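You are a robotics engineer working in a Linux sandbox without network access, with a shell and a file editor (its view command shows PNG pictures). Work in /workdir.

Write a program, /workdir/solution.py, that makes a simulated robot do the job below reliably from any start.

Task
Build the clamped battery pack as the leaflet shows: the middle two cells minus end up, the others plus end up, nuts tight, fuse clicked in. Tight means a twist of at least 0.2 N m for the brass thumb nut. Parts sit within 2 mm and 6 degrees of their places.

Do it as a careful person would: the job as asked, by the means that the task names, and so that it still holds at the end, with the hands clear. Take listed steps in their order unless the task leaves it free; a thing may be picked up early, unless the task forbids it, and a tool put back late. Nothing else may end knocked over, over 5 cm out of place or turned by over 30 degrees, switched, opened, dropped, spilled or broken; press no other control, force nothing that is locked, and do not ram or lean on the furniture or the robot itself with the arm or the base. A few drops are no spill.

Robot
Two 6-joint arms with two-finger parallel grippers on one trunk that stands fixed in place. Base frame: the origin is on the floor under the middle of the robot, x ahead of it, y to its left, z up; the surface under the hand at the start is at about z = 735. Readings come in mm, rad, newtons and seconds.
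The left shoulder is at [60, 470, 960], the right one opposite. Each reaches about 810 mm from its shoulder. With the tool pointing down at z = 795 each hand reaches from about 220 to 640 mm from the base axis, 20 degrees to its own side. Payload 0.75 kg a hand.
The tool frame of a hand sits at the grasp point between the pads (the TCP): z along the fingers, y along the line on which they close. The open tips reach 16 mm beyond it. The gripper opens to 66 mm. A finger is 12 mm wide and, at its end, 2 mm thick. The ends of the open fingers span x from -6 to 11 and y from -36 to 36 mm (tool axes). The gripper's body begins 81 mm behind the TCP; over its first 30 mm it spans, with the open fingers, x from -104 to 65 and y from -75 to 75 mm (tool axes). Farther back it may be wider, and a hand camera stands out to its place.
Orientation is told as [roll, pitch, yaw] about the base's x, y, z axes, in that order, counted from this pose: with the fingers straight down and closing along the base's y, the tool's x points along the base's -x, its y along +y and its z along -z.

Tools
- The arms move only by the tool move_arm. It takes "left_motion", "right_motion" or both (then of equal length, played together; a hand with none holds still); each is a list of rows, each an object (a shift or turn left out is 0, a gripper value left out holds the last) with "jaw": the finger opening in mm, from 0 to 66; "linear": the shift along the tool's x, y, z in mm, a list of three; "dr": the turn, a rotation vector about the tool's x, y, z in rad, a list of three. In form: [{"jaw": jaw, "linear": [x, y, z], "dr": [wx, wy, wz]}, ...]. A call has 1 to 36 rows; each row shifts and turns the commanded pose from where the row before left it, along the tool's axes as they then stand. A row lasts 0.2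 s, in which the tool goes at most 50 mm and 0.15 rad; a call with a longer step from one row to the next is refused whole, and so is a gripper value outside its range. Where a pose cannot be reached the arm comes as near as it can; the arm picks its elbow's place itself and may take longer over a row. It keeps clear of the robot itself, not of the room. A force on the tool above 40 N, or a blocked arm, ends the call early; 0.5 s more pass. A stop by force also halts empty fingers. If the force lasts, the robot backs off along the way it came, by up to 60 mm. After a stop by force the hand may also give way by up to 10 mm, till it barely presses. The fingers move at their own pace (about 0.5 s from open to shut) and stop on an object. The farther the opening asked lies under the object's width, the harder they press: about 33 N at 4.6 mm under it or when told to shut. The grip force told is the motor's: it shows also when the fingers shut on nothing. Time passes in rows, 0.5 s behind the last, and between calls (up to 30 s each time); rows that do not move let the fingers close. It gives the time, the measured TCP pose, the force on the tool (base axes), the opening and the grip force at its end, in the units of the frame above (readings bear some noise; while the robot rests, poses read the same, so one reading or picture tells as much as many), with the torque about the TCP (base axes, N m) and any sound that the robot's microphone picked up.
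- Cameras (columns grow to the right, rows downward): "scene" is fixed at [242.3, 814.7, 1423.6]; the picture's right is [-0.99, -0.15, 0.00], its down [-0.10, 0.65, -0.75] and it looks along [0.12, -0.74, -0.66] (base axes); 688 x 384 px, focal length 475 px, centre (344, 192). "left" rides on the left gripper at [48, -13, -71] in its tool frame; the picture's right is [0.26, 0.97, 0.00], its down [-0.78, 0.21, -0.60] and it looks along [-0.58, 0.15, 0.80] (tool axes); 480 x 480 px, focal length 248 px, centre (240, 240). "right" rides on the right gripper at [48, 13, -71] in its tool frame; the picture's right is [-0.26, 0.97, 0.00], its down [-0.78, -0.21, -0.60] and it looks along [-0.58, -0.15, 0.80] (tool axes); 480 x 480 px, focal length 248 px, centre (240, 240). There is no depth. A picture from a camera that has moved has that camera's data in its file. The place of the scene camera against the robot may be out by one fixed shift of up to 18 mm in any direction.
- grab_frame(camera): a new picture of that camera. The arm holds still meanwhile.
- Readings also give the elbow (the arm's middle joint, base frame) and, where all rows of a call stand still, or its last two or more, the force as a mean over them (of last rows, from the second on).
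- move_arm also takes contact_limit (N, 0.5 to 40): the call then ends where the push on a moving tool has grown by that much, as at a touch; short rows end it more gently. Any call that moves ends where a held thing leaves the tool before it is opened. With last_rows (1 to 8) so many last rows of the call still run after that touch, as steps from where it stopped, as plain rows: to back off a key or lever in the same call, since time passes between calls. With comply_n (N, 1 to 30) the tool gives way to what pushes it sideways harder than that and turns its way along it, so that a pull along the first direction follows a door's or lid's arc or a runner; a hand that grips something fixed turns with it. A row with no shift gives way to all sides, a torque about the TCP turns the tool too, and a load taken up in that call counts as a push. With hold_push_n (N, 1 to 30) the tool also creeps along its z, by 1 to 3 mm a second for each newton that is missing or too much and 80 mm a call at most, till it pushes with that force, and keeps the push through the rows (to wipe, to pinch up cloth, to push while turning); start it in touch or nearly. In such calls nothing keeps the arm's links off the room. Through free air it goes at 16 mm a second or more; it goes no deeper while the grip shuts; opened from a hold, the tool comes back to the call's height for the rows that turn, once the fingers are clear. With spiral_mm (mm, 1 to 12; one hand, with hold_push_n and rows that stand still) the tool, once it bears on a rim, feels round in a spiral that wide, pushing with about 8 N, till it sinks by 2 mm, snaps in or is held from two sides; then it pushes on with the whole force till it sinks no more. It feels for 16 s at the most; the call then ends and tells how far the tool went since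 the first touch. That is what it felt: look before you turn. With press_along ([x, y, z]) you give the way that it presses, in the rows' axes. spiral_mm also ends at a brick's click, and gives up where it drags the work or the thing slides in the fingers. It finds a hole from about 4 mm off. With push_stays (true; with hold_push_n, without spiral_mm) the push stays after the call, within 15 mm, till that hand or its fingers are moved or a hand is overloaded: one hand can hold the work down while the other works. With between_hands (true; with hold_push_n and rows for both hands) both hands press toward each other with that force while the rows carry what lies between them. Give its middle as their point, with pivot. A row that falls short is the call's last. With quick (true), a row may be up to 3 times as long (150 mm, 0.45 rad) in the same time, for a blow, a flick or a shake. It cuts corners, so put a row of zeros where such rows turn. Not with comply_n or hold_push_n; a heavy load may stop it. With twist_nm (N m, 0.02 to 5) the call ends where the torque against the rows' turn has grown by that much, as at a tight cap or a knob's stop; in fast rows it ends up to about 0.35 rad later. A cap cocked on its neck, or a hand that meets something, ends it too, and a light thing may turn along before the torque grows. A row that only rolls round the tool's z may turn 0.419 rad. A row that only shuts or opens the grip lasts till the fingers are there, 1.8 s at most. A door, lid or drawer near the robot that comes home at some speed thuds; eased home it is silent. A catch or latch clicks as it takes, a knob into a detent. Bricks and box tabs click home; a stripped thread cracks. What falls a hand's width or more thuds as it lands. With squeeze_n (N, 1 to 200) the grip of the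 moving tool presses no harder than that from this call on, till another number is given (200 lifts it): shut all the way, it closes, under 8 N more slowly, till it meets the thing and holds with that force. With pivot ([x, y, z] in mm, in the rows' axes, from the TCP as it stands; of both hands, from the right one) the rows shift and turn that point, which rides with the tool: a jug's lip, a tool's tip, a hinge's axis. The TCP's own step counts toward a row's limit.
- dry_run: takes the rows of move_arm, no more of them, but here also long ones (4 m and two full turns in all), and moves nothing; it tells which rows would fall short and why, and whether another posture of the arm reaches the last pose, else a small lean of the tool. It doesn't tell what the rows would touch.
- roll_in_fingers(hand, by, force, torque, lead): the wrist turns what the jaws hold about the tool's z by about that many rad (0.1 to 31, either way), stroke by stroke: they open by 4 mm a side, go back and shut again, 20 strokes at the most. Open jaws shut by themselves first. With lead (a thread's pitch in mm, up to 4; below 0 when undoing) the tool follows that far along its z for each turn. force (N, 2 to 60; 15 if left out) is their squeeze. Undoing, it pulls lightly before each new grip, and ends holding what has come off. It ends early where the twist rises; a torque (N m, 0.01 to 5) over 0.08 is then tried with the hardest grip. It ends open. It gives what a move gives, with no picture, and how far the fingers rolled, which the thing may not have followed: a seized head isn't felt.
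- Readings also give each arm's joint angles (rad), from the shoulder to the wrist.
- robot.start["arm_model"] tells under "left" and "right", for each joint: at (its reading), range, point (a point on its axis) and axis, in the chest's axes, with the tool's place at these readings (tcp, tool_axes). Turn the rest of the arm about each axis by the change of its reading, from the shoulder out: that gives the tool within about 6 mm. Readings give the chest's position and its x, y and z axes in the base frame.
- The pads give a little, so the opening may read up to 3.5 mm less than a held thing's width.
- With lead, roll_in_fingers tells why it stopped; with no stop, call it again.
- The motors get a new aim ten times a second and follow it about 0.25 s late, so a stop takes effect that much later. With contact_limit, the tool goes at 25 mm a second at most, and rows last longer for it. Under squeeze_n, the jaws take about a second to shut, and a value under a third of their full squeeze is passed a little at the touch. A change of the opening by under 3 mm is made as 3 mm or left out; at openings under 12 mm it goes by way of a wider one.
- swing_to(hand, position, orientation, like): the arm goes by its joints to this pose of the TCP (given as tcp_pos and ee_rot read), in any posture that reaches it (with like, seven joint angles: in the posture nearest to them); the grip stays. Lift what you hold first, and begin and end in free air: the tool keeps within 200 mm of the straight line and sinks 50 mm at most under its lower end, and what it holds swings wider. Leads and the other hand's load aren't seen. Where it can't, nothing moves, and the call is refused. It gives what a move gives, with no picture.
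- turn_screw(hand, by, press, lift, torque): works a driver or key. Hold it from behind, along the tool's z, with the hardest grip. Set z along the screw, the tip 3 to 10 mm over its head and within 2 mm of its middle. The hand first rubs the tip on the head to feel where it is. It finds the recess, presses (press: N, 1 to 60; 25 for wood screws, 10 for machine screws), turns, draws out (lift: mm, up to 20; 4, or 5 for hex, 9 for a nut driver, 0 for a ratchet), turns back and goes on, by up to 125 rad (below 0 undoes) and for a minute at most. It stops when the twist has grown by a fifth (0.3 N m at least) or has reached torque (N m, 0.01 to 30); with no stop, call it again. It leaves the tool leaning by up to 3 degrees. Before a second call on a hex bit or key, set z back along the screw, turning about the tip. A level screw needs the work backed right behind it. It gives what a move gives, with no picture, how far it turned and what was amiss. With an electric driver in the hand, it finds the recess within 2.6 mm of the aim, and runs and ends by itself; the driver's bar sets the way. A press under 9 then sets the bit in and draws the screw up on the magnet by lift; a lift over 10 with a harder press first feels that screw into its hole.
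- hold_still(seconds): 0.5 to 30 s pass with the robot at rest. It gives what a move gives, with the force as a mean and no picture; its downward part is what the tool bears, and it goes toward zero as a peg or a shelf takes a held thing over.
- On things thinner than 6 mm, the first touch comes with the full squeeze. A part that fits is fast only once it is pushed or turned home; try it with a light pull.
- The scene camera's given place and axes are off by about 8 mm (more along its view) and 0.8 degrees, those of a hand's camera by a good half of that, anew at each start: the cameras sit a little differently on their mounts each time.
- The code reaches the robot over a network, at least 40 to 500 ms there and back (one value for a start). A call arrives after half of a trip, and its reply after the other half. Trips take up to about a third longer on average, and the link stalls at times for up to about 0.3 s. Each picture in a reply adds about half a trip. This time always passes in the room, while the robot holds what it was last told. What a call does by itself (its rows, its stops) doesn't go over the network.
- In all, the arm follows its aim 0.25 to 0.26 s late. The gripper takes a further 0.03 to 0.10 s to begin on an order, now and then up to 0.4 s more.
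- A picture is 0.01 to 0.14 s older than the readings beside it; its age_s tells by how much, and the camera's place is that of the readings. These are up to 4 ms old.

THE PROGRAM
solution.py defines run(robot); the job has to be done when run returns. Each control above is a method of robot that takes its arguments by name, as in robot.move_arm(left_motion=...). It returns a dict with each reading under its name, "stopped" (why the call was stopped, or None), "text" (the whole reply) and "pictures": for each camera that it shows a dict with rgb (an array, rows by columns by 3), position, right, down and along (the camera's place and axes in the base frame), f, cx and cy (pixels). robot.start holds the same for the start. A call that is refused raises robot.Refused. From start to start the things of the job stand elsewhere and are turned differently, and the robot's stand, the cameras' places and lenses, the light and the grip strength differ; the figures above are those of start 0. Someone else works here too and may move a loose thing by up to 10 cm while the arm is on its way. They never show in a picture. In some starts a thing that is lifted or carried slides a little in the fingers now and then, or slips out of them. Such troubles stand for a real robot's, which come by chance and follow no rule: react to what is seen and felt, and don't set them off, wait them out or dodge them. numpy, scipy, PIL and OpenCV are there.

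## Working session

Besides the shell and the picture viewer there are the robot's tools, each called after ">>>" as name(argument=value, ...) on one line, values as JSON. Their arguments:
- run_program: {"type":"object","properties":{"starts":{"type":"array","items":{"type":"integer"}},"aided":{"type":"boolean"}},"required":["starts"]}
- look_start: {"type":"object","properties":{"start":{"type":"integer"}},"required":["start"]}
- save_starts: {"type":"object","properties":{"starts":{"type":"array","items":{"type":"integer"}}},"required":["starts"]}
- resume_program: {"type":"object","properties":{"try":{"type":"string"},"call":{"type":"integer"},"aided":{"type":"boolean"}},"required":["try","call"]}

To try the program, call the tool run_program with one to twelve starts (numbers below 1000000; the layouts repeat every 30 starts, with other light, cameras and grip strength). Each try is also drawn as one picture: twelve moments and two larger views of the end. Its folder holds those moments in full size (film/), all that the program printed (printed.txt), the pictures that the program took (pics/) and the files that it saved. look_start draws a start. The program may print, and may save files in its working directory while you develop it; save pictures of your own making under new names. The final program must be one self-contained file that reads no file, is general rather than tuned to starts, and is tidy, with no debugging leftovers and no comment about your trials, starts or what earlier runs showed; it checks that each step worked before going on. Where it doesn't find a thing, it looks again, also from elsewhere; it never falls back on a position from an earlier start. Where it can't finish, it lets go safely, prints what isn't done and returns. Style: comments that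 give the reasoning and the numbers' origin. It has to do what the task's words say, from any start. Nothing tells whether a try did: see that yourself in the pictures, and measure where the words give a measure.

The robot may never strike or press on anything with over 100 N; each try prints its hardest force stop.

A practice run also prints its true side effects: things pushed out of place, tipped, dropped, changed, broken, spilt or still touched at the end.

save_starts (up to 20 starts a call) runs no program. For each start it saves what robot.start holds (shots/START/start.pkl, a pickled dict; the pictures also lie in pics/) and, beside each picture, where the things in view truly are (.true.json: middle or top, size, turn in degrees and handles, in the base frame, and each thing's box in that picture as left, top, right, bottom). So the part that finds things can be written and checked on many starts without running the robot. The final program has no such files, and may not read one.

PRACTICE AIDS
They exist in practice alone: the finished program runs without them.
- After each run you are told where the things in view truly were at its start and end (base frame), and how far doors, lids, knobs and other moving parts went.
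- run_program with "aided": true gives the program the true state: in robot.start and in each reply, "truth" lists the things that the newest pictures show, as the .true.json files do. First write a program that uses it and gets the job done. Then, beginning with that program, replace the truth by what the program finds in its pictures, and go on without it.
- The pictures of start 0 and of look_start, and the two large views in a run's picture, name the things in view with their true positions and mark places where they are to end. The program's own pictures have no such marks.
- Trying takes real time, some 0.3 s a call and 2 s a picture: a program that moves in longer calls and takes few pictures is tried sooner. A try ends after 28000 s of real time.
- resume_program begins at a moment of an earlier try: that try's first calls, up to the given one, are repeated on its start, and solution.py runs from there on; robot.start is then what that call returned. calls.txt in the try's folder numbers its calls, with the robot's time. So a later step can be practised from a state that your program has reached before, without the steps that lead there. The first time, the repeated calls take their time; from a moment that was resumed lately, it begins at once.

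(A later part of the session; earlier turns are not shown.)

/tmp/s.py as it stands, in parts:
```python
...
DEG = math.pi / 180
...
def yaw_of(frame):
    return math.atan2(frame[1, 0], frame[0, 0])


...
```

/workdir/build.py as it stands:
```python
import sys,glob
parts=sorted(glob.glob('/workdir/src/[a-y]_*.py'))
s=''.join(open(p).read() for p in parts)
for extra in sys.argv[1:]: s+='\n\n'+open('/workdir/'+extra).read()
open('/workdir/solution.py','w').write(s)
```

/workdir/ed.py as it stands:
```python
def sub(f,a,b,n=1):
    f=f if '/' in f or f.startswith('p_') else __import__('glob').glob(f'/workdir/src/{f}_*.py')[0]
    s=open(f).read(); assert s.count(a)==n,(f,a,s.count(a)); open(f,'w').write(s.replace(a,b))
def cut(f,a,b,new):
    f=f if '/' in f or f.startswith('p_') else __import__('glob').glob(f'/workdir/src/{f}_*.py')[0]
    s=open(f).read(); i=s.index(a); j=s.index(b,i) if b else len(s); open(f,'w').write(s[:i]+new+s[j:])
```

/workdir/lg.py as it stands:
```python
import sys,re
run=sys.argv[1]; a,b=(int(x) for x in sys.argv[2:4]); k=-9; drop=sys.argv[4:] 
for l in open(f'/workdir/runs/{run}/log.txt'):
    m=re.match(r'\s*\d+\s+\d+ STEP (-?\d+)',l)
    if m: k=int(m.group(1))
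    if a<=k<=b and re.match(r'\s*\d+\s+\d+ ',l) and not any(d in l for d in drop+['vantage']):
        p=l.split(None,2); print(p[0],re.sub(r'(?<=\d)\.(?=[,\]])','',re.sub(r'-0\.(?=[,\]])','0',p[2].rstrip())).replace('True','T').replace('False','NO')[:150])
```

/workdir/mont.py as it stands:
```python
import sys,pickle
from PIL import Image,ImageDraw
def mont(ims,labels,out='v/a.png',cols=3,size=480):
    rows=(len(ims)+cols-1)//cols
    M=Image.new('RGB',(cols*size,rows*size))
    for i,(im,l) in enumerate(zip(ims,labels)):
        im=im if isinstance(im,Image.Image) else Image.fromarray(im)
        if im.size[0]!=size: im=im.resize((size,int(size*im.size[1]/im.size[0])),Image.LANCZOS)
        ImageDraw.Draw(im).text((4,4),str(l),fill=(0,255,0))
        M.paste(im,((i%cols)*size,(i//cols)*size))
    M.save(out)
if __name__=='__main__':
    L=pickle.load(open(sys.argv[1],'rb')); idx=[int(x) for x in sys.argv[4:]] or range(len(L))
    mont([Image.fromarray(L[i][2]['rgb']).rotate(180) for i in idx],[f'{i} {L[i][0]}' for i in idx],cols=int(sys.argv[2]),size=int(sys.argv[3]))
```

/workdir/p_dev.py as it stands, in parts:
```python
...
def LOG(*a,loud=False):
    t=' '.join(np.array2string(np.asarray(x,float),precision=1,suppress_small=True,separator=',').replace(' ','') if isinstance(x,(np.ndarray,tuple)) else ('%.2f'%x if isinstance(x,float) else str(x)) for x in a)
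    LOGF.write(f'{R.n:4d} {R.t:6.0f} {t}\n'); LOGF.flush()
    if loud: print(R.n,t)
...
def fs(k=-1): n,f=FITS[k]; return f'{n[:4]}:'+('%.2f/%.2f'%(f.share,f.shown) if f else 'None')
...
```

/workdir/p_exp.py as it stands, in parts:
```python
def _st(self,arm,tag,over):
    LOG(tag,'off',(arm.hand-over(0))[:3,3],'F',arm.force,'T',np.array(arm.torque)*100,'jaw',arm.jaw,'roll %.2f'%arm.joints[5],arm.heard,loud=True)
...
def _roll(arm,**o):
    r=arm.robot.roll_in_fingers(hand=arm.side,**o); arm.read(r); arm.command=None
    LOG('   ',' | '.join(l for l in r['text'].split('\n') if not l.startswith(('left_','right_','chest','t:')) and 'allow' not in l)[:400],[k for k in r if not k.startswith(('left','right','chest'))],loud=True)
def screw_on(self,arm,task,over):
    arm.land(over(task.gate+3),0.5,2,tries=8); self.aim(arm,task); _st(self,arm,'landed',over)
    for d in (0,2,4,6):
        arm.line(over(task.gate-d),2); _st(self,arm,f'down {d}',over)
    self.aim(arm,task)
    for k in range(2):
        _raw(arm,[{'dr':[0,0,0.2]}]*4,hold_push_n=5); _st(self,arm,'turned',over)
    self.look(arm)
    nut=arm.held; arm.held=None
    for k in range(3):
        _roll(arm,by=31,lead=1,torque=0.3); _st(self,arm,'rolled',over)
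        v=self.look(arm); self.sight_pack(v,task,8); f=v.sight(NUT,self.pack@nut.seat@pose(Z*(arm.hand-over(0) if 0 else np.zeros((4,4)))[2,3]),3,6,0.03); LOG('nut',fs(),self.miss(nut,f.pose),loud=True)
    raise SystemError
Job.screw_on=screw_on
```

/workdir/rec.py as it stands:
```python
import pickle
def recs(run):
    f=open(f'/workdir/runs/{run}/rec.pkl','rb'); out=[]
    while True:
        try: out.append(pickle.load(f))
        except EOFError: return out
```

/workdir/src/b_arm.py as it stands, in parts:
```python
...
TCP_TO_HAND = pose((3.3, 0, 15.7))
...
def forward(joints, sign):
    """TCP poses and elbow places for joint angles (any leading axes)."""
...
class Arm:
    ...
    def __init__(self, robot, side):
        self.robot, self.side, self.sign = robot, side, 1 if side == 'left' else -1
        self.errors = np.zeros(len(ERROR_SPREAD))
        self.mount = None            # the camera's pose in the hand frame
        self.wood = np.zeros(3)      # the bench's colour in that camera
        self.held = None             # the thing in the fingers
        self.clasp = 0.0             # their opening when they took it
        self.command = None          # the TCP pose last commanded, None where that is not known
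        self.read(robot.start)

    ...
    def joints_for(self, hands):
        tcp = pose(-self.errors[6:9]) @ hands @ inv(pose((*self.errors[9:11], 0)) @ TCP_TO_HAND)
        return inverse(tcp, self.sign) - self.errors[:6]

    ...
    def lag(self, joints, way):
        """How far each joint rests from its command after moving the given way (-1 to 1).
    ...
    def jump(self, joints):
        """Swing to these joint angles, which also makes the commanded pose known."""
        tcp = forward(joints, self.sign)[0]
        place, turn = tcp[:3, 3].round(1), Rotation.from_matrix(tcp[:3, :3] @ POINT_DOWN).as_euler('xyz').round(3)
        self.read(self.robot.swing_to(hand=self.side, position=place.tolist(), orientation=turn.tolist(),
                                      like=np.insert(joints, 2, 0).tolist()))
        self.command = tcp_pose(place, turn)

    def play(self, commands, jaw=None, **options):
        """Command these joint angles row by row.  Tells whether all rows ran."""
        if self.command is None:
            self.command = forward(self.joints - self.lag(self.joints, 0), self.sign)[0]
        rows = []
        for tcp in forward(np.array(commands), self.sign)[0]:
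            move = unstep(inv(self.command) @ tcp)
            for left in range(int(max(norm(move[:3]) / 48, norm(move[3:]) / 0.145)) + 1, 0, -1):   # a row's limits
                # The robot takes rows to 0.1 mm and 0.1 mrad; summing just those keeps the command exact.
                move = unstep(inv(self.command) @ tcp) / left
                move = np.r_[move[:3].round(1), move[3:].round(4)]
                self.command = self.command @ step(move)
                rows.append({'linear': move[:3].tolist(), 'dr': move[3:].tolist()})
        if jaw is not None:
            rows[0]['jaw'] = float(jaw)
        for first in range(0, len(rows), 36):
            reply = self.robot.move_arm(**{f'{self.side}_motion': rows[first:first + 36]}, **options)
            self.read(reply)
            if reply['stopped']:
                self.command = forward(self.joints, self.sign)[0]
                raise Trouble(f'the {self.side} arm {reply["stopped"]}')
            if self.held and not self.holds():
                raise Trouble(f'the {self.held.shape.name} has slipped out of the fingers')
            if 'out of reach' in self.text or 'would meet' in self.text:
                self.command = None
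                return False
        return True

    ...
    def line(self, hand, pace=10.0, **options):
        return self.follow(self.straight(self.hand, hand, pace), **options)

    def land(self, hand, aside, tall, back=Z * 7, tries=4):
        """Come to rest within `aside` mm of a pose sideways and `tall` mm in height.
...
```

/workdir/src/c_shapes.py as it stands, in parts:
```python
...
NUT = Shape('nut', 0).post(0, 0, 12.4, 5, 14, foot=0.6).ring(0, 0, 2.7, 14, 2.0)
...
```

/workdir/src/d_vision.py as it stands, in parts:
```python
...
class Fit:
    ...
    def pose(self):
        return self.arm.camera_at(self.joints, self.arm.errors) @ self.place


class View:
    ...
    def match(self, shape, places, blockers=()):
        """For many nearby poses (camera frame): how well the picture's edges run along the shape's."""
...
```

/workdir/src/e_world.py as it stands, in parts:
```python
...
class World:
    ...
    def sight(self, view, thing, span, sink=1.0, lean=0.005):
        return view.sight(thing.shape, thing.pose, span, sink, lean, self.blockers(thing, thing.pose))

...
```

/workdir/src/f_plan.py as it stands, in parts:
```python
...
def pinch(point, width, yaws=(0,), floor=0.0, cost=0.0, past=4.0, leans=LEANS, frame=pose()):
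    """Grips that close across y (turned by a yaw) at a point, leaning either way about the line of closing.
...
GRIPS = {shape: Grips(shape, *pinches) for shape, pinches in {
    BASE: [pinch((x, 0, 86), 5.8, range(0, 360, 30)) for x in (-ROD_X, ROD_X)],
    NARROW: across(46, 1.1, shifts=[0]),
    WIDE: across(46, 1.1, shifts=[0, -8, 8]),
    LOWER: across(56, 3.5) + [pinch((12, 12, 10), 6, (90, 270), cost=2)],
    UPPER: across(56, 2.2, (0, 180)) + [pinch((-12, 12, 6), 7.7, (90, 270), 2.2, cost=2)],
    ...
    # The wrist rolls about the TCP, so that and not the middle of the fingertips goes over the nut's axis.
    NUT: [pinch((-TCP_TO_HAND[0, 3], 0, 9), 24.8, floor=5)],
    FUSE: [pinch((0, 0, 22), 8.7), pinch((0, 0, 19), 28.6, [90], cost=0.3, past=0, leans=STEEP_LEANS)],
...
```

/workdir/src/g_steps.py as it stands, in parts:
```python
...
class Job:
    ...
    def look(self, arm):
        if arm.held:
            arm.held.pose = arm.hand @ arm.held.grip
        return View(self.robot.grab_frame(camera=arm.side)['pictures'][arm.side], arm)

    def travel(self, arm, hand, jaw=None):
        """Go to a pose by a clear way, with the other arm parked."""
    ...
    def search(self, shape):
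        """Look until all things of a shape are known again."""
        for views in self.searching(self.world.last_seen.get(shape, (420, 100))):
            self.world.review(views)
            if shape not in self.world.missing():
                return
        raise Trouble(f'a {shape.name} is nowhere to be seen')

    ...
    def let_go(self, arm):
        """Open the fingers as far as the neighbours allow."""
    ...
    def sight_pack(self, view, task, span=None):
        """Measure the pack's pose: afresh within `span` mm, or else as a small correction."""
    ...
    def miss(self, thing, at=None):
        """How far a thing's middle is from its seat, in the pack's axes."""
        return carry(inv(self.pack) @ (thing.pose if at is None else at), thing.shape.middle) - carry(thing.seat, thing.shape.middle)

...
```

>>> resume_program(try="018_start6", call=457)

```text
start 6: the program ran to its end; ended at 1211 s after 88 calls; force stops 0; side effects: none; picture: runs/019_start6/film.png
truly, at the start (base frame, mm): pack base middle [332.0, 85.0, 786.0], turned 20.0 degrees; narrow copper plate middle [336.0, 442.0, 749.0], turned -99.0 degrees; wide copper plate middle [329.0, 392.0, 749.0], turned -99.0 degrees; wide copper plate middle [318.0, 325.0, 749.0], turned -99.0 degrees; narrow copper plate middle [310.0, 272.0, 749.0], turned -99.0 degrees; lower cell frame middle [501.0, 167.0, 741.0], turned 90.0 degrees; pack cell middle [328.0, -15.0, 771.0], turned -95.0 degrees; pack cell middle [366.0, -61.0, 771.0], turned -95.0 degrees; pack cell middle [320.0, -99.0, 771.0], turned -95.0 degrees; pack cell middle [370.0, -19.0, 771.0], turned -95.0 degrees; pack cell middle [324.0, -57.0, 771.0], turned -95.0 degrees; pack cell middle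 [362.0, -103.0, 771.0], turned -95.0 degrees; spacer sleeve middle [450.0, 275.0, 758.0], turned 145.0 degrees; spacer sleeve middle [619.0, 297.0, 758.0], turned -125.0 degrees; upper cell frame middle [419.0, 374.0, 740.0], turned -89.0 degrees; terminal plate middle [574.0, 195.0, 744.0], turned -91.0 degrees
truly, at the end (base frame, mm): pack base middle [332.0, 86.0, 786.0], turned 20.0 degrees; lower cell frame middle [332.0, 86.0, 755.0], turned -161.0 degrees; pack cell middle [313.0, 66.0, 781.0], turned 1.0 degrees; pack cell middle [358.0, 83.0, 781.0], turned -5.0 degrees; pack cell middle [336.0, 75.0, 781.0], turned -77.0 degrees; spacer sleeve middle [285.0, 70.0, 784.0], turned -2.0 degrees; upper cell frame middle [332.0, 86.0, 811.0], turned 19.0 degrees; terminal plate middle [332.0, 86.0, 827.0], turned 20.0 degrees; brass thumb nut middle [577.0, 7.0, 742.0], turned 95.0 degrees; yellow fuse middle [625.0, -83.0, 756.0], turned -105.0 degrees; cell block middle [345.0, -59.0, 746.0], turned -95.0 degrees; swab tube middle [365.0, 525.0, 773.0], turned -90.0 degrees; lens spray middle [365.0, 590.0, 779.0], turned -90.0 degrees; colour filter middle [297.0, 560.0, 751.0], turned -90.0 degrees; plate rest middle [322.0, 353.0, 741.0], turned -9.0 degrees; grease pot middle [297.0, 630.0, 753.0], turned -90.0 degrees
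Trouble: the right arm stopped in row 4 (right hand): the held thing left the tool; the commanded pose is now the measured one.
480  RECOVER nut the right arm stopped in row 4 (right hand): the held thing left the tool; the commanded p
487  SEARCH nut
531 landed off [0.6,-0.4,16.1] F [2.8,4.7,1.5] T [-24.,4.,1.] jaw 22.70 roll 0.09 
532 down 0 off [2.8,3.6,24.8] F [-7.2,-18.4,-1.6] T [15.,-10.,-3.] jaw 22.70 roll 0.09 
533 down 2 off [1.3,1.,15.5] F [-2.1,-3.7,-0.4] T [9.,-3.,-2.] jaw 22.70 roll 0.09 
534 down 4 off [2.8,3.,20.7] F [-7.8,-17.1,-2.8] T [21.,-15.,1.] jaw 22.70 roll 0.09 
535 down 6 off [1.9,2.6,16.6] F [-1.1,-0.5,1.7] T [-13.,0.,-3.] jaw 22.70 roll 0.09 
537     
537 turned off [2.9,4.1,9.] F [-1.8,-7.9,5.4] T [9.,1.,5.] jaw 22.70 roll 0.87 
538     
538 turned off [5.8,3.7,6.8] F [3.,1.1,8.4] T [-15.,4.,5.] jaw 22.70 roll 1.68 
540     fingers rolled: 0.873 | strokes: 1 | stopped: the grip shut on nothing ['stopped', 'text', 't', 'fingers rolled', 'strokes', 'pictures']
540 rolled off [4.3,10.1,10.2] F [4.3,9.2,0.8] T [-17.,12.,-3.] jaw 0.00 roll 2.34 
541 nut nut:0.04/0.37 [2.5,-0.4,-1.7]
542     fingers rolled: 0.0 | strokes: 0 | stopped: the jaws are shut, and hold nothing ['stopped', 'text', 't', 'fingers rolled', 'strokes', 'pictures']
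542 rolled off [5.4,8.7,9.7] F [3.6,7.6,1.5] T [-14.,13.,1.] jaw 0.00 roll 2.34 
543 nut nut:0.08/0.38 [2.7,0.6,-1.7]
544     fingers rolled: 0.0 | strokes: 0 | stopped: the jaws are shut, and hold nothing ['stopped', 'text', 't', 'fingers rolled', 'strokes', 'pictures']
544 rolled off [5.,8.7,9.5] F [2.3,5.1,0.2] T [-11.,8.,0.] jaw 0.00 roll 2.34 
545 nut nut:0.08/0.38 [2.6,0.7,-1.3]
545 FAIL 15 SystemError()
calls 545 cpu 5 ['175944'] 4080364
```

```bash
cd /workdir && python3 lg.py 019_start6 15 15 | head -70; cat > sh.py <<'E'
import sys,glob,os,cv2,numpy as np
from rec import recs
from mont import mont
def files(run):
    d=f'/workdir/runs/{run}'; g=[r for r in recs(run) if r[1]=='grab_frame']
    p=sorted(glob.glob(d+'/pics/*.png'),key=lambda p:int(os.path.basename(p).split('_')[0])); p=[x for x in p if not os.path.basename(x).startswith('000')][-len(g):]
    return {r[0]:x for r,x in zip(g,p)}
if __name__=='__main__':
    # sh.py run n,n,n [x y side] [cols] : upright raw pictures
    F=files(sys.argv[1]); ns=[int(x) for x in sys.argv[2].split(',')]; ns=[min(F,key=lambda k:abs(k-n)) for n in ns]
    x,y,s=(int(v) for v in sys.argv[3:6]) if len(sys.argv)>5 else (0,0,480)
    cols=int(sys.argv[6]) if len(sys.argv)>6 else min(len(ns),4 if len(ns)>6 else 3); size=min(520,1500//cols)
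    mont([cv2.resize(cv2.imread(F[n])[::-1,::-1,::-1][y:y+s,x:x+s],(size,size),interpolation=cv2.INTER_CUBIC) for n in ns],ns,'v/a.png',cols,size)
E
python3 -c "
from sh import files
print(list(files('019_start6')))"
```

```text
457 STEP 15 nut
457 pick nut [483.2,-23.8,742] right cost 9.53 w 24.80 lean 10 to [481,-64,735]
462 land T 1 [0.3,-0.4,0] F [-9.9,-11.2,3.3]
463 grip 0.00 23.00
464 held T nut:0.95/0.99 [-1.6,-0.1,-0.1,0.1,-0.1,0]
465 picked T nut:0.95/0.99 [2,0.3,1.4]
465 set_down [481,-64,735] -90
467 held T nut:0.96/0.99 [0,0,0.1,0,0.4,0]
469 line z3.3 [-0.9,-0.4,2.9] F [-4.5,-4.2,10.2]
470 grip 44.50 43.80
472 pick nut [480.5,-64.6,742] right cost 1.19 w 24.80 lean 0 to [288.7,69.7,825.6]
477 land T 3 [-1.7,-0.1,-0.7] F [-2.1,-1.9,2.3]
478 grip 0.00 23.40
479 held T nut:0.89/0.99 [-1.3,-0.2,-0.2,0.1,-0.1,0]
480 !! move_arm stopped in row 4 (right hand): the held thing left the tool; the commanded pose is now the measured one t: 1047.2
480 RECOVER nut the right arm stopped in row 4 (right hand): the held thing left the tool; the commanded p
480 FORGET nut [481.6,-62.2,775]
487 FINDPACK [-0.7,0.5,0.4,0.2,0.1,0]
487 SEARCH nut
492 pick nut [482.2,-60.7,742] right cost 1.13 w 24.80 lean 0 to [288.1,69.7,826.1]
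498 land NO 4 [3.1,3,14.8] F [-1.4,-1.7,2.9]
499 grip 0.00 0.00
500 grip 34.80 35.00
501 picked NO nut:0.99/1.00 [0.2,-0.2,0.6]
501 pick nut [482.4,-61,742.6] right cost 1.12 w 24.80 lean 0 to [288.1,69.7,826.1]
507 land NO 4 [2.9,3.3,13.9] F [-5.4,-5,2.5]
508 grip 0.00 0.00
509 grip 34.80 35.00
510 picked NO nut:1.00/1.00 [-0.2,-0.2,0.3]
510 pick nut [482.2,-61.2,742.9] right cost 1.12 w 24.80 lean 0 to [288.1,69.7,826.1]
516 land NO 4 [0.8,1,7.7] F [-9.4,-8.9,2.2]
517 grip 0.00 22.70
518 held T nut:0.81/0.99 [-0.8,-0.1,0,0.1,0,0]
519 picked T nut:0.81/0.99 [1,0.2,0.2]
520 held T nut:0.80/0.99 [0,-0.1,0.1,0,0,0]
522 held T nut:0.87/0.99 [0,0.1,-0.4,0,-0.4,0]
522 pack T term:0.92/0.70 rods:0.86/0.24 [0.3,0.6,-0.4,0.1,-0.1,-0.1]
522 miss [-55.9,-71.9,57]
525 held T nut:0.89/0.99 [-0.1,0,0.2,0,0.9,0]
525 pack T term:0.98/0.42 rods:0.69/0.22 [0,-0.2,-0.1,0,0,0]
525 miss [3.3,2.8,53.8]
530 land T 5 [0.6,-0.5,2.6] F [2.8,4.7,1.5]
531 held T nut:0.85/0.99 [0,-0.1,-0.1,0,-0.6,0]
531 pack T term:1.00/0.35 rods:None [-0.1,-0.1,0.6,0,0,0.2]
531 miss [0.6,-0.5,16.2]
531 landed off [0.6,-0.4,16.1] F [2.8,4.7,1.5] T [-24,4,1] jaw 22.70 roll 0.09
532 line z115.1 [2.8,3.7,13.8] F [-7.2,-18.4,-1.6]
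532 down 0 off [2.8,3.6,24.8] F [-7.2,-18.4,-1.6] T [15,-10,-3] jaw 22.70 roll 0.09
533 line z113.1 [1.3,1.1,6.5] F [-2.1,-3.7,-0.4]
533 down 2 off [1.3,1,15.5] F [-2.1,-3.7,-0.4] T [9,-3,-2] jaw 22.70 roll 0.09
534 line z111.1 [2.8,3,13.7] F [-7.8,-17.1,-2.8]
534 down 4 off [2.8,3,20.7] F [-7.8,-17.1,-2.8] T [21,-15,1] jaw 22.70 roll 0.09
535 line z109.1 [1.9,2.7,11.6] F [-1.1,-0.5,1.7]
535 down 6 off [1.9,2.6,16.6] F [-1.1,-0.5,1.7] T [-13,0,-3] jaw 22.70 roll 0.09
536 held T nut:0.83/0.99 [0,0,0,0,-0.1,0]
536 pack T term:0.99/0.34 rods:None [0.2,0.1,-0.2,0,0,0]
536 miss [2.6,1.9,16.8]
[461, 464, 467, 472, 474, 479, 484, 487, 490, 492, 494, 503, 512, 518, 520, 522, 525, 531, 536, 539, 541, 543, 545]Traceback (most recent call last):
  File "/workdir/lg.py", line 7, in <module>
    p=l.split(None,2); print(p[0],re.sub(r'(?<=\d)\.(?=[,\]])','',re.sub(r'-0\.(?=[,\]])','0',p[2].rstrip())).replace('True','T').replace('False','NO')[:150])
                                                                                              ~^^^
IndexError: list index out of range
```

```bash
cd /workdir && sed -i 's/p=l.split(None,2);/p=l.split(None,2)+[""];/' lg.py && python3 sh.py 019_start6 479,487,531,536,539,541 130 170 220 3; python3 lg.py 018_start2 13 13 | head -9; python3 lg.py 018_start5 12 12 | head -14
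```

```text
480 STEP 13 narrow plate into the upper frame
480 pick narrow plate [456.3,335.5,749] left cost 1.37 w 46.00 lean 0 to [359.8,147.2,813.4]
484 land T 2 [0.6,-0.2,-0.1] F [-0.1,-0.2,2.9]
485 grip 0.00 44.70
486 held T narr:1.00/1.00 [0.5,0.1,0.2,0.1,0,-0.1]
487 picked T narr:1.00/1.00 [-0.7,0.1,-1.8]
488 held T narr:0.99/1.00 [0,0,0,0.1,-0.1,0]
490 held T narr:0.99/1.00 [0,0,0.1,0.1,0.1,-0.1]
490 pack T narr:0.99/1.00 uppe:0.91/0.47 [0.1,-0.2,0.4,0,-0.1,-0.1]
356 STEP 12 wide plate into the upper frame
356 pick wide plate [299.7,260.1,749] left cost 0.71 w 46.00 lean 0 to [299.9,-2.5,812.4]
361 land T 3 [-0.2,-0.6,-0.4] F [1.1,-0.5,3.4]
362 grip 0.00 45.10
363 held T wide:0.99/1.00 [-0.2,0.1,-0.1,0,0,0.3]
364 picked T wide:0.99/1.00 [-0.6,-0.7,-1.1]
365 held T wide:1.00/1.00 [0,0,0,-0.2,-0.1,0]
367 held T wide:1.00/1.00 [0,0,0.2,-0.1,-0.1,-0.2]
367 pack T wide:1.00/1.00 uppe:0.99/0.69 [0.1,-0.6,0.5,0,0,0.1]
367 miss [-24.2,34.9,43.3]
368 !! move_arm stopped in row 4 (left hand): the held thing left the tool; the commanded pose is now the measured one t: 722.3
368 RECOVER wide plate the left arm stopped in row 4 (left hand): the held thing left the tool; the commanded pos
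368 FORGET wide plate [301.3,-2.3,860.8]
384 FINDPACK [0,0.2,-0.4,-0.1,0,0]
```

View /workdir/v/a.png

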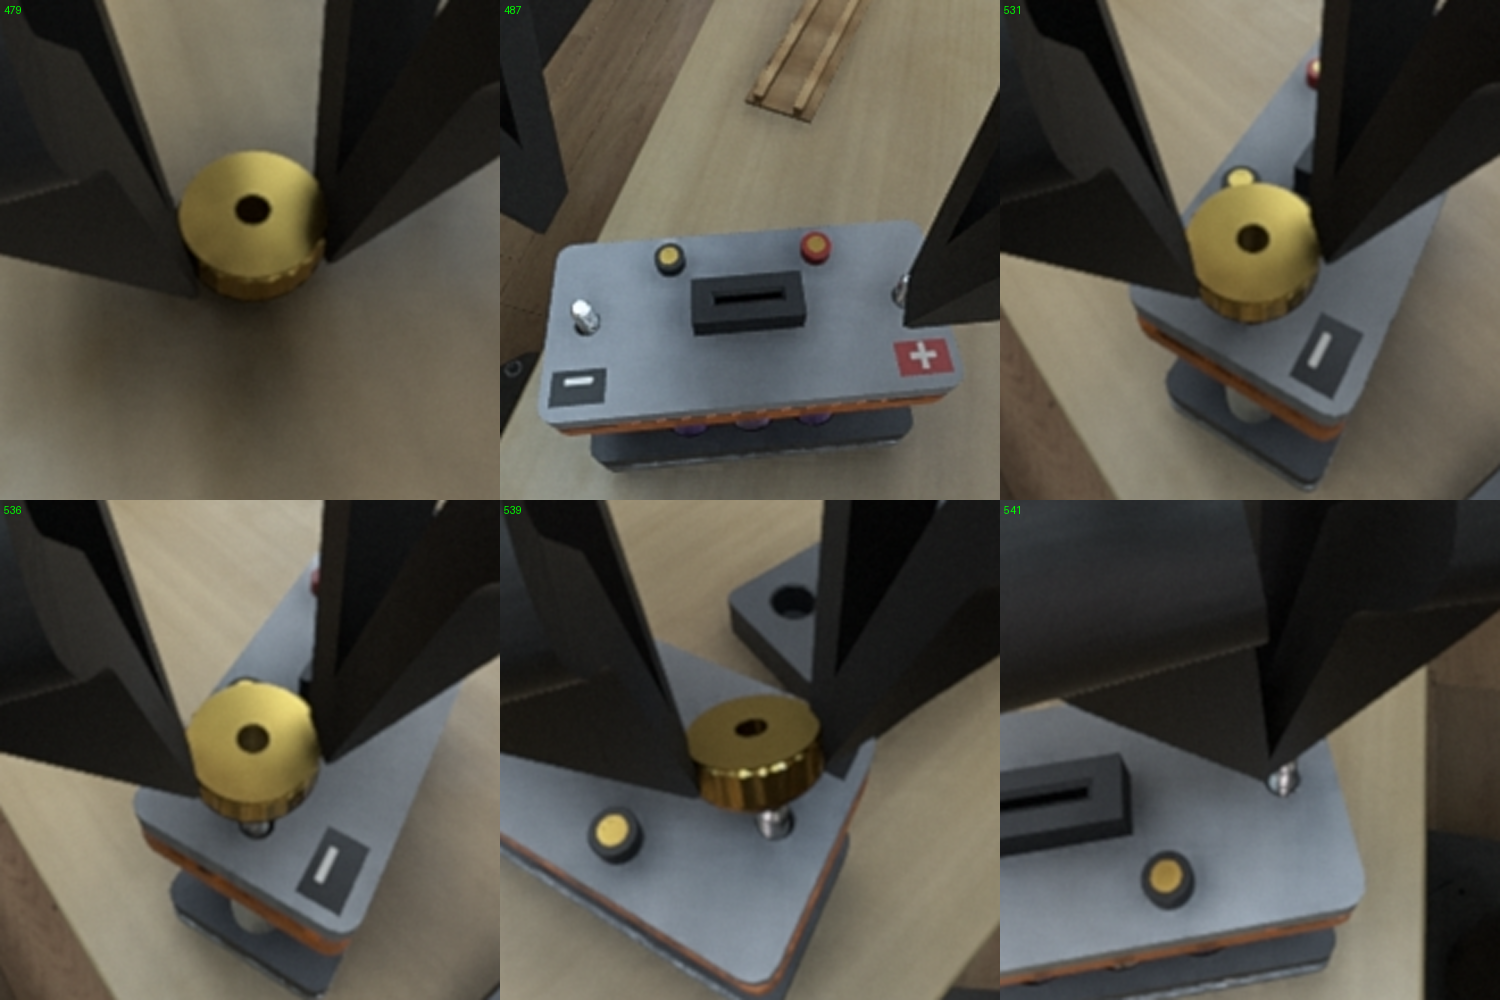

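```bash
cd /workdir && cat > an.py <<'E'
"""anomalies in runs: an.py 018"""
import sys,re,glob,numpy as np
for d in sorted(glob.glob(f'/workdir/runs/{sys.argv[1]}_start'+(sys.argv[2] if len(sys.argv)>2 else '*'))):
    print('==',d[-11:]); k=-2; out=[]; sinks={}
    for l in open(d+'/log.txt'):
        m=re.match(r'\s*(\d+)\s+\d+ +(\S+)(.*)',l)
        if not m: continue
        n,w,r=m.groups(); v=re.search(r'\[([^\]]*)\]',r); v=np.array([float(x) for x in v.group(1).split(',')]) if v and re.fullmatch(r'[-\d.,e+]+',v.group(1)) else None
        r=re.sub(r'(?<=\d)\.(?=[,\]])','',r).replace('True','T').replace('False','NO')
        if w=='STEP': k=int(r.split()[0])
        elif w=='held' and ('NO' in r or abs(v[2])>1.5 or abs(v[0])>2.2 or abs(v[4])>3): out.append(f'{k}:{n} held{r}')
        elif w=='sink' and 'NO' in r: sinks[k]=sinks.get(k,0)+1
        elif w=='picked' and ('NO' in r or np.abs(v).max()>4.5): out.append(f'{k}:{n} picked{r}')
        elif w=='pack' and v is not None and (np.abs(v[:3]).max()>2.5 or abs(v[5])>1.5): out.append(f'{k}:{n} pack{r}')
        elif w=='seated' and (v is None or np.abs(v).max()>2.2 or float(re.search(r':([\d.]+)/',r).group(1))<.7): out.append(f'{k}:{n} seated{r}')
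        elif w=='set_down': out.append(f'{k}:{n} relay')
        elif w in('RECOVER','FAIL','FORGET','SEARCH','!!','NOTE'): out.append(f'{k}:{n} {w}{r[:70]}')
    print('; '.join(out)); print('  sinkNO',sinks)
E
python3 an.py 018
```

```text
== /018_start1
-2:46 SEARCH cell; -1:94 relay; 0:105 FORGET narrow plate [285.3,205.9,749]; 0:105 picked NO narr:0.60/1.00 [0,0,0]; 0:105 SEARCH narrow plate; 0:113 FORGET narrow plate [285.7,205.8,749]; 0:113 picked NO narr:0.68/1.00 [0,0,0]; 0:113 SEARCH narrow plate; 0:121 FORGET narrow plate [285.7,205.7,749]; 0:121 picked NO narr:0.68/1.00 [0,0,0]; 0:121 SEARCH narrow plate; 1:178 held T wide:0.95/0.81 [0.6,-0.1,0.9,0.3,-3.2,-0.3]; 1:181 held T wide:0.81/0.86 [-0.3,0.1,-1.1,-0.2,4.9,0.4]; 2:189 FORGET lower frame [416.1,156.5,741]; 2:189 picked NO lowe:0.16/0.98 [0,0,0]; 2:189 SEARCH lower frame; 8:343 held T cell:0.83/0.75 [0.5,0.1,-2.3,0.1,0.2,0]; 11:426 RECOVER upper frame the pack is not where it was; 11:426 relay; 13:490 FORGET narrow plate [285,33.2,749]; 13:490 picked NO narr:0.63/1.00 [0,0,0]; 13:490 SEARCH narrow plate; 13:519 seated narr:0.61/0.65 [-0,-0.2,-0.1] [-0,-0,-0]
  sinkNO {2: 1}
== /018_start2
-1:56 relay; 0:66 FORGET narrow plate [444.2,164.1,749]; 0:66 picked NO narr:0.60/1.00 [0,0,0]; 0:66 SEARCH narrow plate; 2:131 relay; 10:426 pack T lowe:0.86/0.41 rods:0.56/0.30 [2.1,-4.4,-0.6,-0,0.1,5.5]; 13:524 !! move_arm stopped in row 4 (left hand): the held thing left the tool; ; 13:524 RECOVER narrow plate the left arm stopped in row 4 (left hand): the held thin; 13:525 FORGET narrow plate [362,146.6,824.8]; 14:631 RECOVER terminal plate the terminal plate does not go in; 14:632 relay; 14:741 RECOVER terminal plate the terminal plate does not go in; 14:742 relay; 14:852 RECOVER terminal plate the terminal plate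 does not go in; 14:853 relay
  sinkNO {6: 4, 8: 4, 9: 1, 10: 1, 14: 45}
== /018_start3
-1:53 relay; 13:378 held T narr:0.99/1.00 [3.2,0.2,-8.2,0,-0,-0.3]; 13:379 picked T narr:0.99/1.00 [7.9,-1.7,12]; 13:421 held T narr:0.95/0.65 [0.2,0.2,0.5,0.3,-4.3,-0.6]; 13:435 pack T narr:0.99/1.00 uppe:0.99/0.31 [-1,0.3,2.7,0,-0,-0.2]; 13:442 pack T narr:0.96/1.00 uppe:0.76/0.32 [-0.8,-0,2.7,0,-0.1,-0.1]; 13:449 held T narr:0.87/1.00 [0.1,0,1.4,-0.2,8,0.3]; 13:456 pack T narr:0.90/1.00 uppe:0.76/0.33 [-1,-0.3,2.8,-0,-0.1,-0.3]; 13:462 held T narr:0.73/0.79 [-0.3,0.1,2.9,0.1,7.8,-0]; 13:479 seated narr:0.98/0.60 [-3.3,0.1,0.1] [-0,-0,-0.1]; 13:483 held NO narr:None [0,-0,0,-0,0,0]; 13:483 RECOVER narrow plate the narrow plate does not lie in its pocket; 13:484 FORGET narrow plate [301.4,-37.9,824.7]
  sinkNO {11: 1}
== /018_start4
-1:53 relay; 1:139 seated wide:0.98/0.83 [1.5,0.6,3.2] [-0.7,-2.4,0.2]; 4:216 pack T lowe:0.97/0.79 lowe:0.85/0.77 [1.7,-1.3,-2.6,0,0,0.1]; 9:321 held T slee:0.96/0.82 [0,-0.1,0.3,-0.5,3.8,0]; 9:336 pack T lowe:0.94/0.28 rods:0.73/0.49 [-1.5,-3.4,-0.4,-0,0.2,-3.7]; 13:435 held T narr:0.99/1.00 [0.7,0.2,-2.6,-0.1,0.3,0.1]; 13:448 seated narr:0.99/1.00 [-0.9,-0.9,2.3] [1.2,0.9,-0.4]
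  sinkNO {9: 1, 11: 1}
== /018_start5
-2:46 SEARCH fuse; -2:57 FORGET narrow plate [302.4,309.4,749]; 0:73 held T narr:0.86/1.00 [1,0.1,-0.9,-0,10,-0.1]; 9:282 pack T lowe:0.85/0.41 rods:0.47/0.33 [-0.8,-2.6,-0.9,0,0,-0]; 12:368 !! move_arm stopped in row 4 (left hand): the held thing left the tool; ; 12:368 RECOVER wide plate the left arm stopped in row 4 (left hand): the held thing ; 12:368 FORGET wide plate [301.3,-2.3,860.8]; 13:395 FORGET narrow plate [299.7,323.1,737]; 13:395 picked NO narr:0.44/1.00 [0,0,0]; 13:395 SEARCH narrow plate; 14:443 picked NO term:0.77/0.98 [-0.3,-0.2,0.1]; 14:452 picked NO term:0.77/0.98 [-0,0.7,-0.3]; 14:461 picked NO term:0.76/0.98 [0.6,-0.5,0.2]; 14:463 FORGET terminal plate [599.6,58.1,744.5]; 14:463 picked NO term:0.64/1.00 [0,0,0]; 14:463 SEARCH terminal plate; 14:476 picked NO term:0.76/0.98 [0,0.2,-0]; 14:485 picked NO term:0.76/0.98 [-4.6,-10,-0]; 14:494 picked NO term:0.76/0.98 [0.4,0,-0.1]; 14:503 picked NO term:0.77/0.98 [-0.5,-0,0.2]; 14:503 FAIL 14 Trouble('the terminal plate could not be built in')
  sinkNO {}
== /018_start6
-2:46 SEARCH cell; 0:85 seated narr:0.99/0.67 [-1.1,-0.8,2.3] [0.6,-0.1,0.7]; 8:259 held T cell:0.86/0.94 [1.4,-0.4,-2.6,-0.1,-1.7,-0]; 13:390 FORGET narrow plate [338.5,444,749]; 13:390 picked NO narr:0.62/1.00 [0,0,0]; 13:390 SEARCH narrow plate; 13:397 FORGET narrow plate [339,443,749]; 13:397 picked NO narr:0.65/1.00 [0,0,0]; 13:397 SEARCH narrow plate; 13:421 held T narr:0.91/1.00 [-0.2,0,-0.7,0.1,9.4,0.1]
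  sinkNO {14: 1}
```

```bash
cd /workdir && python3 - <<'E'
from ed import *
sub('b','''        if self.command is None:
            self.command = forward(self.joints - self.lag(self.joints, 0), self.sign)[0]
        rows = []''','''        if self.command is None:
            self.jump(self.joints - self.lag(self.joints, 0))      # this leaves the arm where it is
        rows = []''')
sub('b','''                self.command = forward(self.joints, self.sign)[0]
                raise Trouble''','''                self.command = None
                raise Trouble''')
sub('f',"NUT: [pinch((-TCP_TO_HAND[0, 3], 0, 9), 24.8, floor=5)],","NUT: [pinch((-TCP_TO_HAND[0, 3], 0, 7), 24.8, floor=3)],")
E
python3 build.py p_dev.py p_exp.py
```

```text
(no output)
```

>>> resume_program(try="018_start6", call=457)

```text
start 6: the program ran to its end; ended at 1129 s after 45 calls; force stops 0; side effects: none; picture: runs/020_start6/film.png
truly, at the start (base frame, mm): pack base middle [332.0, 85.0, 786.0], turned 20.0 degrees; narrow copper plate middle [336.0, 442.0, 749.0], turned -99.0 degrees; wide copper plate middle [329.0, 392.0, 749.0], turned -99.0 degrees; wide copper plate middle [318.0, 325.0, 749.0], turned -99.0 degrees; narrow copper plate middle [310.0, 272.0, 749.0], turned -99.0 degrees; lower cell frame middle [501.0, 167.0, 741.0], turned 90.0 degrees; pack cell middle [328.0, -15.0, 771.0], turned -95.0 degrees; pack cell middle [366.0, -61.0, 771.0], turned -95.0 degrees; pack cell middle [320.0, -99.0, 771.0], turned -95.0 degrees; pack cell middle [370.0, -19.0, 771.0], turned -95.0 degrees; pack cell middle [324.0, -57.0, 771.0], turned -95.0 degrees; pack cell middle [362.0, -103.0, 771.0], turned -95.0 degrees; spacer sleeve middle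 [450.0, 275.0, 758.0], turned 145.0 degrees; spacer sleeve middle [619.0, 297.0, 758.0], turned -125.0 degrees; upper cell frame middle [419.0, 374.0, 740.0], turned -89.0 degrees; terminal plate middle [574.0, 195.0, 744.0], turned -91.0 degrees
truly, at the end (base frame, mm): pack base middle [331.0, 86.0, 786.0], turned 20.0 degrees; lower cell frame middle [331.0, 86.0, 755.0], turned -161.0 degrees; spacer sleeve middle [284.0, 70.0, 784.0], turned -3.0 degrees; upper cell frame middle [331.0, 86.0, 811.0], turned 19.0 degrees; terminal plate middle [331.0, 86.0, 827.0], turned 19.0 degrees; brass thumb nut middle [577.0, 7.0, 742.0], turned 95.0 degrees; brass thumb nut middle [284.0, 69.0, 838.0], turned 60.0 degrees; yellow fuse middle [625.0, -83.0, 756.0], turned -105.0 degrees; cell block middle [345.0, -59.0, 746.0], turned -95.0 degrees; swab tube middle [365.0, 525.0, 773.0], turned -90.0 degrees; plate rest middle [322.0, 353.0, 741.0], turned -9.0 degrees; optics care case middle [515.0, 650.0, 747.0], turned -90.0 degrees; fuse stand middle [625.0, -83.0, 742.0], turned -105.0 degrees; copper penlight middle [535.0, -240.0, 745.0], turned -87.0 degrees; blue shipping box left front ear middle [354.0, -339.0, 736.0], turned to -0.0 degrees (shut 90.0, open 0.0)
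truly, parts that move: blue shipping box inner wall turns from 90 (shut) to 0 (open) degrees: -0 at the start, -0 to -0 on the way, -0 at the end; blue shipping box wall top turns from 90 (shut) to 0 (open) degrees: -0 at the start, -0 to -0 on the way, -0 at the end; blue shipping box front wall turns from 90 (shut) to 0 (open) degrees: -0 at the start, -0 to -0 on the way, -0 at the end; blue shipping box left front ear turns from 90 (shut) to 0 (open) degrees: -0 at the start, -0 to -0 on the way, -0 at the end
488 landed off [-0.1,0.7,12.5] F [2.4,5.1,3.3] T [-22.,10.,-2.] jaw 22.90 roll 0.09 
489 down 0 off [-0.2,0.3,12.] F [8.7,20.3,-0.2] T [-16.,3.,-2.] jaw 22.90 roll 0.09 
490 down 2 off [-0.5,-0.2,10.2] F [2.5,4.8,-2.7] T [7.,-3.,-1.] jaw 22.90 roll 0.09 
491 down 4 off [-0.5,-0.5,9.9] F [1.6,4.5,-2.5] T [-4.,-2.,-2.] jaw 22.90 roll 0.09 
492 down 6 off [-0.7,-0.8,6.4] F [-4.2,-9.7,4.9] T [-34.,-8.,-2.] jaw 22.90 roll 0.09 
494     
494 turned off [-2.,2.4,6.4] F [-3.3,-4.6,7.3] T [-3.,-21.,4.] jaw 22.90 roll 0.87 
495     
495 turned off [-1.6,4.8,6.3] F [-0.5,0.1,10.9] T [-29.,5.,1.] jaw 22.70 roll 1.67 
497     fingers rolled: 0.925 | strokes: 4 | stopped: the arm has no room for the strokes ['stopped', 'text', 't', 'fingers rolled', 'strokes', 'pictures']
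497 rolled off [1.6,6.6,7.5] F [-1.2,-2.5,-1.6] T [15.,-16.,6.] jaw 23.80 roll 2.90 
498 nut nut:0.73/0.77 [-0.1,-0.1,4.]
499     fingers rolled: 0.908 | strokes: 1 | stopped: the grip shut on nothing ['stopped', 'text', 't', 'fingers rolled', 'strokes', 'pictures']
499 rolled off [1.5,9.1,22.1] F [-4.9,-14.7,-1.2] T [20.,-18.,1.] jaw 0.00 roll 2.98 
500 nut nut:0.84/0.36 [-0.3,-0.2,4.3]
501     fingers rolled: 0.0 | strokes: 0 | stopped: the jaws are shut, and hold nothing ['stopped', 'text', 't', 'fingers rolled', 'strokes', 'pictures']
501 rolled off [3.6,5.8,22.5] F [-4.2,-11.,-0.6] T [14.,-8.,-1.] jaw 0.00 roll 2.98 
502 nut nut:0.89/0.34 [-0.4,-0.4,4.6]
502 FAIL 15 SystemError()
calls 502 cpu 3 ['176492'] 4080364
```

```bash
cd /workdir && python3 - <<'E'
from ed import *
cut('p_exp.py','def screw_on',None,'''def screw_on(self,arm,task,over):
    nut=arm.held
    arm.land(over(task.gate+3),0.6,2,tries=8)
    for d in (3,5,7):
        arm.line(over(task.gate-d),2); _st(self,arm,f'down {d}',over)
    self.let_go(arm); arm.line(pose(Z*45)@arm.hand,6)
    def see(arm):
        v=self.look(arm); self.sight_pack(v,task,8); f=v.sight(NUT,self.pack@nut.seat@pose(Z*3),3,3.1,0.03); LOG('nut',fs(),self.miss(nut,f.pose),'pack',self.pack[:3,3],yaw_of(self.pack)/DEG,loud=True); return f
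    f=see(arm); nut.pose=self.pack@pose(Z*5)@nut.seat
    arm=self.arms[0]; hands=nut.pose@GRIPS[NUT].hands[0]; q=arm.joints_for(hands)
    k=np.argmin(np.abs(q[:,5]*-arm.sign+0.8)); grip=GRIPS[NUT].hands[0][k]; LOG('q',q[k],loud=True)
    over=lambda h:self.pack@pose(Z*h)@nut.seat@grip
    self.travel(arm,over(45),36); see(arm)
    arm.land(over(5),0.7,1.2); _st(self,arm,'landed',over)
    for k in range(4):
        _roll(arm,by=12,lead=1,torque=0.3); _st(self,arm,'rolled',over); see(arm)
    raise SystemError
Job.screw_on=screw_on
''')
sub('p_exp.py',",[k for k in r if not k.startswith(('left','right','chest'))],loud",",'t',r['t'],loud")
E
python3 build.py p_dev.py p_exp.py
```

```text
(no output)
```

>>> resume_program(try="018_start6", call=457)

```text
start 6: the program ran to its end; ended at 1318 s after 51 calls; force stops 0; side effects: pk lid is still touched; picture: runs/021_start6/film.png
truly, at the start (base frame, mm): pack base middle [332.0, 85.0, 786.0], turned 20.0 degrees; narrow copper plate middle [336.0, 442.0, 749.0], turned -99.0 degrees; wide copper plate middle [329.0, 392.0, 749.0], turned -99.0 degrees; wide copper plate middle [318.0, 325.0, 749.0], turned -99.0 degrees; narrow copper plate middle [310.0, 272.0, 749.0], turned -99.0 degrees; lower cell frame middle [501.0, 167.0, 741.0], turned 90.0 degrees; pack cell middle [328.0, -15.0, 771.0], turned -95.0 degrees; pack cell middle [366.0, -61.0, 771.0], turned -95.0 degrees; pack cell middle [320.0, -99.0, 771.0], turned -95.0 degrees; pack cell middle [370.0, -19.0, 771.0], turned -95.0 degrees; pack cell middle [324.0, -57.0, 771.0], turned -95.0 degrees; pack cell middle [362.0, -103.0, 771.0], turned -95.0 degrees; spacer sleeve middle [450.0, 275.0, 758.0], turned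 145.0 degrees; spacer sleeve middle [619.0, 297.0, 758.0], turned -125.0 degrees; upper cell frame middle [419.0, 374.0, 740.0], turned -89.0 degrees; terminal plate middle [574.0, 195.0, 744.0], turned -91.0 degrees
truly, at the end (base frame, mm): pack base middle [328.0, 87.0, 786.0], turned 14.0 degrees; lower cell frame middle [328.0, 86.0, 755.0], turned -166.0 degrees; pack cell middle [325.0, 98.0, 781.0], turned -105.0 degrees; pack cell middle [302.0, 92.0, 781.0], turned 165.0 degrees; pack cell middle [348.0, 103.0, 781.0], turned -61.0 degrees; spacer sleeve middle [279.0, 75.0, 784.0], turned -8.0 degrees; spacer sleeve middle [376.0, 99.0, 784.0], turned -152.0 degrees; upper cell frame middle [328.0, 86.0, 811.0], turned 14.0 degrees; terminal plate middle [329.0, 87.0, 827.0], turned 14.0 degrees; brass thumb nut middle [577.0, 7.0, 742.0], turned 95.0 degrees; brass thumb nut middle [279.0, 75.0, 835.0], turned 72.0 degrees; yellow fuse middle [625.0, -83.0, 756.0], turned -105.0 degrees; cell block middle [345.0, -59.0, 746.0], turned -95.0 degrees; blue shipping box inner wall middle [301.0, -455.0, 736.0], turned to -0.0 degrees (shut 90.0, open 0.0); blue shipping box wall top middle [328.0, -455.0, 736.0], turned to -0.0 degrees (shut 90.0, open 0.0); blue shipping box front wall middle [356.0, -455.0, 736.0], turned to -0.0 degrees (shut 90.0, open 0.0)
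truly, parts that move: blue shipping box inner wall turns from 90 (shut) to 0 (open) degrees: -0 at the start, -0 to -0 on the way, -0 at the end; blue shipping box wall top turns from 90 (shut) to 0 (open) degrees: -0 at the start, -0 to -0 on the way, -0 at the end; blue shipping box front wall turns from 90 (shut) to 0 (open) degrees: -0 at the start, -0 to -0 on the way, -0 at the end; blue shipping box left side turns from 90 (shut) to 0 (open) degrees: 0 at the start, 0 to 0 on the way, 0 at the end
488 down 3 off [-0.1,-0.5,6.5] F [4.4,9.8,10.1] T [-25.,9.,-2.] jaw 23.40 roll 0.09 
489 down 5 off [-0.1,-0.4,6.6] F [-5.8,-12.7,-0.6] T [9.,-6.,1.] jaw 23.40 roll 0.09 
490 down 7 off [-0.1,-0.2,6.7] F [-8.,-18.,2.2] T [-24.,-10.,-2.] jaw 23.40 roll 0.09 
493 nut nut:1.00/1.00 [-0.3,0.6,7.1] pack [335.1,87.4,734.6] 20.18
493 q [1.1,0.5,1.6,0.,1.1,1.]
497 nut nut:1.00/1.00 [-0.3,0.8,6.9] pack [335.1,87.,734.8] 20.07
500 landed off [-0.3,0.4,5.6] F [1.3,-1.4,2.6] T [17.,18.,2.] jaw 36.00 roll 0.96 
501     fingers rolled: 8.395 | strokes: 7 t 1151.90
501 rolled off [5.1,0.8,4.] F [3.2,-4.3,0.] T [23.,9.,-1.] jaw 56.20 roll -2.69 
502 nut nut:0.86/0.99 [-0.2,0.5,4.3] pack [334.1,88.7,734.8] 18.90
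503     fingers rolled: 7.645 | strokes: 7 t 1213.20
503 rolled off [4.9,-0.3,-0.1] F [-3.,3.8,-1.6] T [-22.,-13.,6.] jaw 36.30 roll -3.03 
504 nut nut:0.80/0.99 [0.1,0.,3.8] pack [333.2,90.3,735.] 17.09
505     fingers rolled: 0.052 | strokes: 3 | stopped: the arm has no room for the strokes t 1245.00
505 rolled off [0.6,-3.7,2.8] F [-1.2,-1.9,1.1] T [6.,16.,7.] jaw 23.20 roll -2.83 
506 nut nut:0.65/0.84 [-0.,-0.1,4.1] pack [334.7,86.,734.8] 22.10
507     fingers rolled: 6.109 | strokes: 3 t 1317.60
507 rolled off [-9.4,6.5,-0.9] F [0.5,-7.,1.2] T [5.,-1.,0.] jaw 65.40 roll -2.66 
508 nut nut:0.80/0.99 [-0.1,-0.9,3.4] pack [331.7,89.1,734.6] 13.73
508 FAIL 15 SystemError()
calls 508 cpu 4 ['176372'] 4080364
```

```bash
cd /workdir && python3 sh.py 021_start6 493,497,502,504,506,508 110 170 260 3; python3 - <<'E'
from rec import recs
for r in recs('021_start6'):
    if r[1]=='roll_in_fingers': print(r[3]['text'].replace('\n',' | ')[:900]); break
E
```

```text
t: 1151.9 | left_tcp_pos: [285.0, 73.5, 849.2] | left_ee_rot: [0.007, -0.024, 2.55] | left_ft_force: [3.2, -4.3, 0.0] | left_mean force: [2.36, -5.02, 1.44] | left_wrist_torque: [0.23, 0.09, -0.01] | left_gripper_width: 56.2 | left_grasp_force: 0.1 | left_joint angles: [1.047, 0.504, 0.0, 1.571, 0.017, 1.086, -2.695] | left_elbow: [159.0, 298.9, 1193.8] | right_tcp_pos: [312.9, -475.0, 997.6] | right_ee_rot: [-0.042, 0.178, -0.042] | right_ft_force: [0.2, -0.1, 0.5] | right_mean force: [-0.23, 0.01, 0.1] | right_wrist_torque: [-0.02, 0.03, 0.03] | right_gripper_width: 45.3 | right_grasp_force: 0.1 | right_joint angles: [0.007, -0.204, 0.0, 2.018, -0.033, 1.51, 0.049] | right_elbow: [56.9, -470.0, 1265.9] | chest position: [-0.0, -0.1, 960.0] | chest axes: [[1.0, 0.0, 0.0], [0.0, 1.0, 0.0], [0.0, 0.0, 1.0]] | fingers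 rolled: 8.395 | strokes: 7
```

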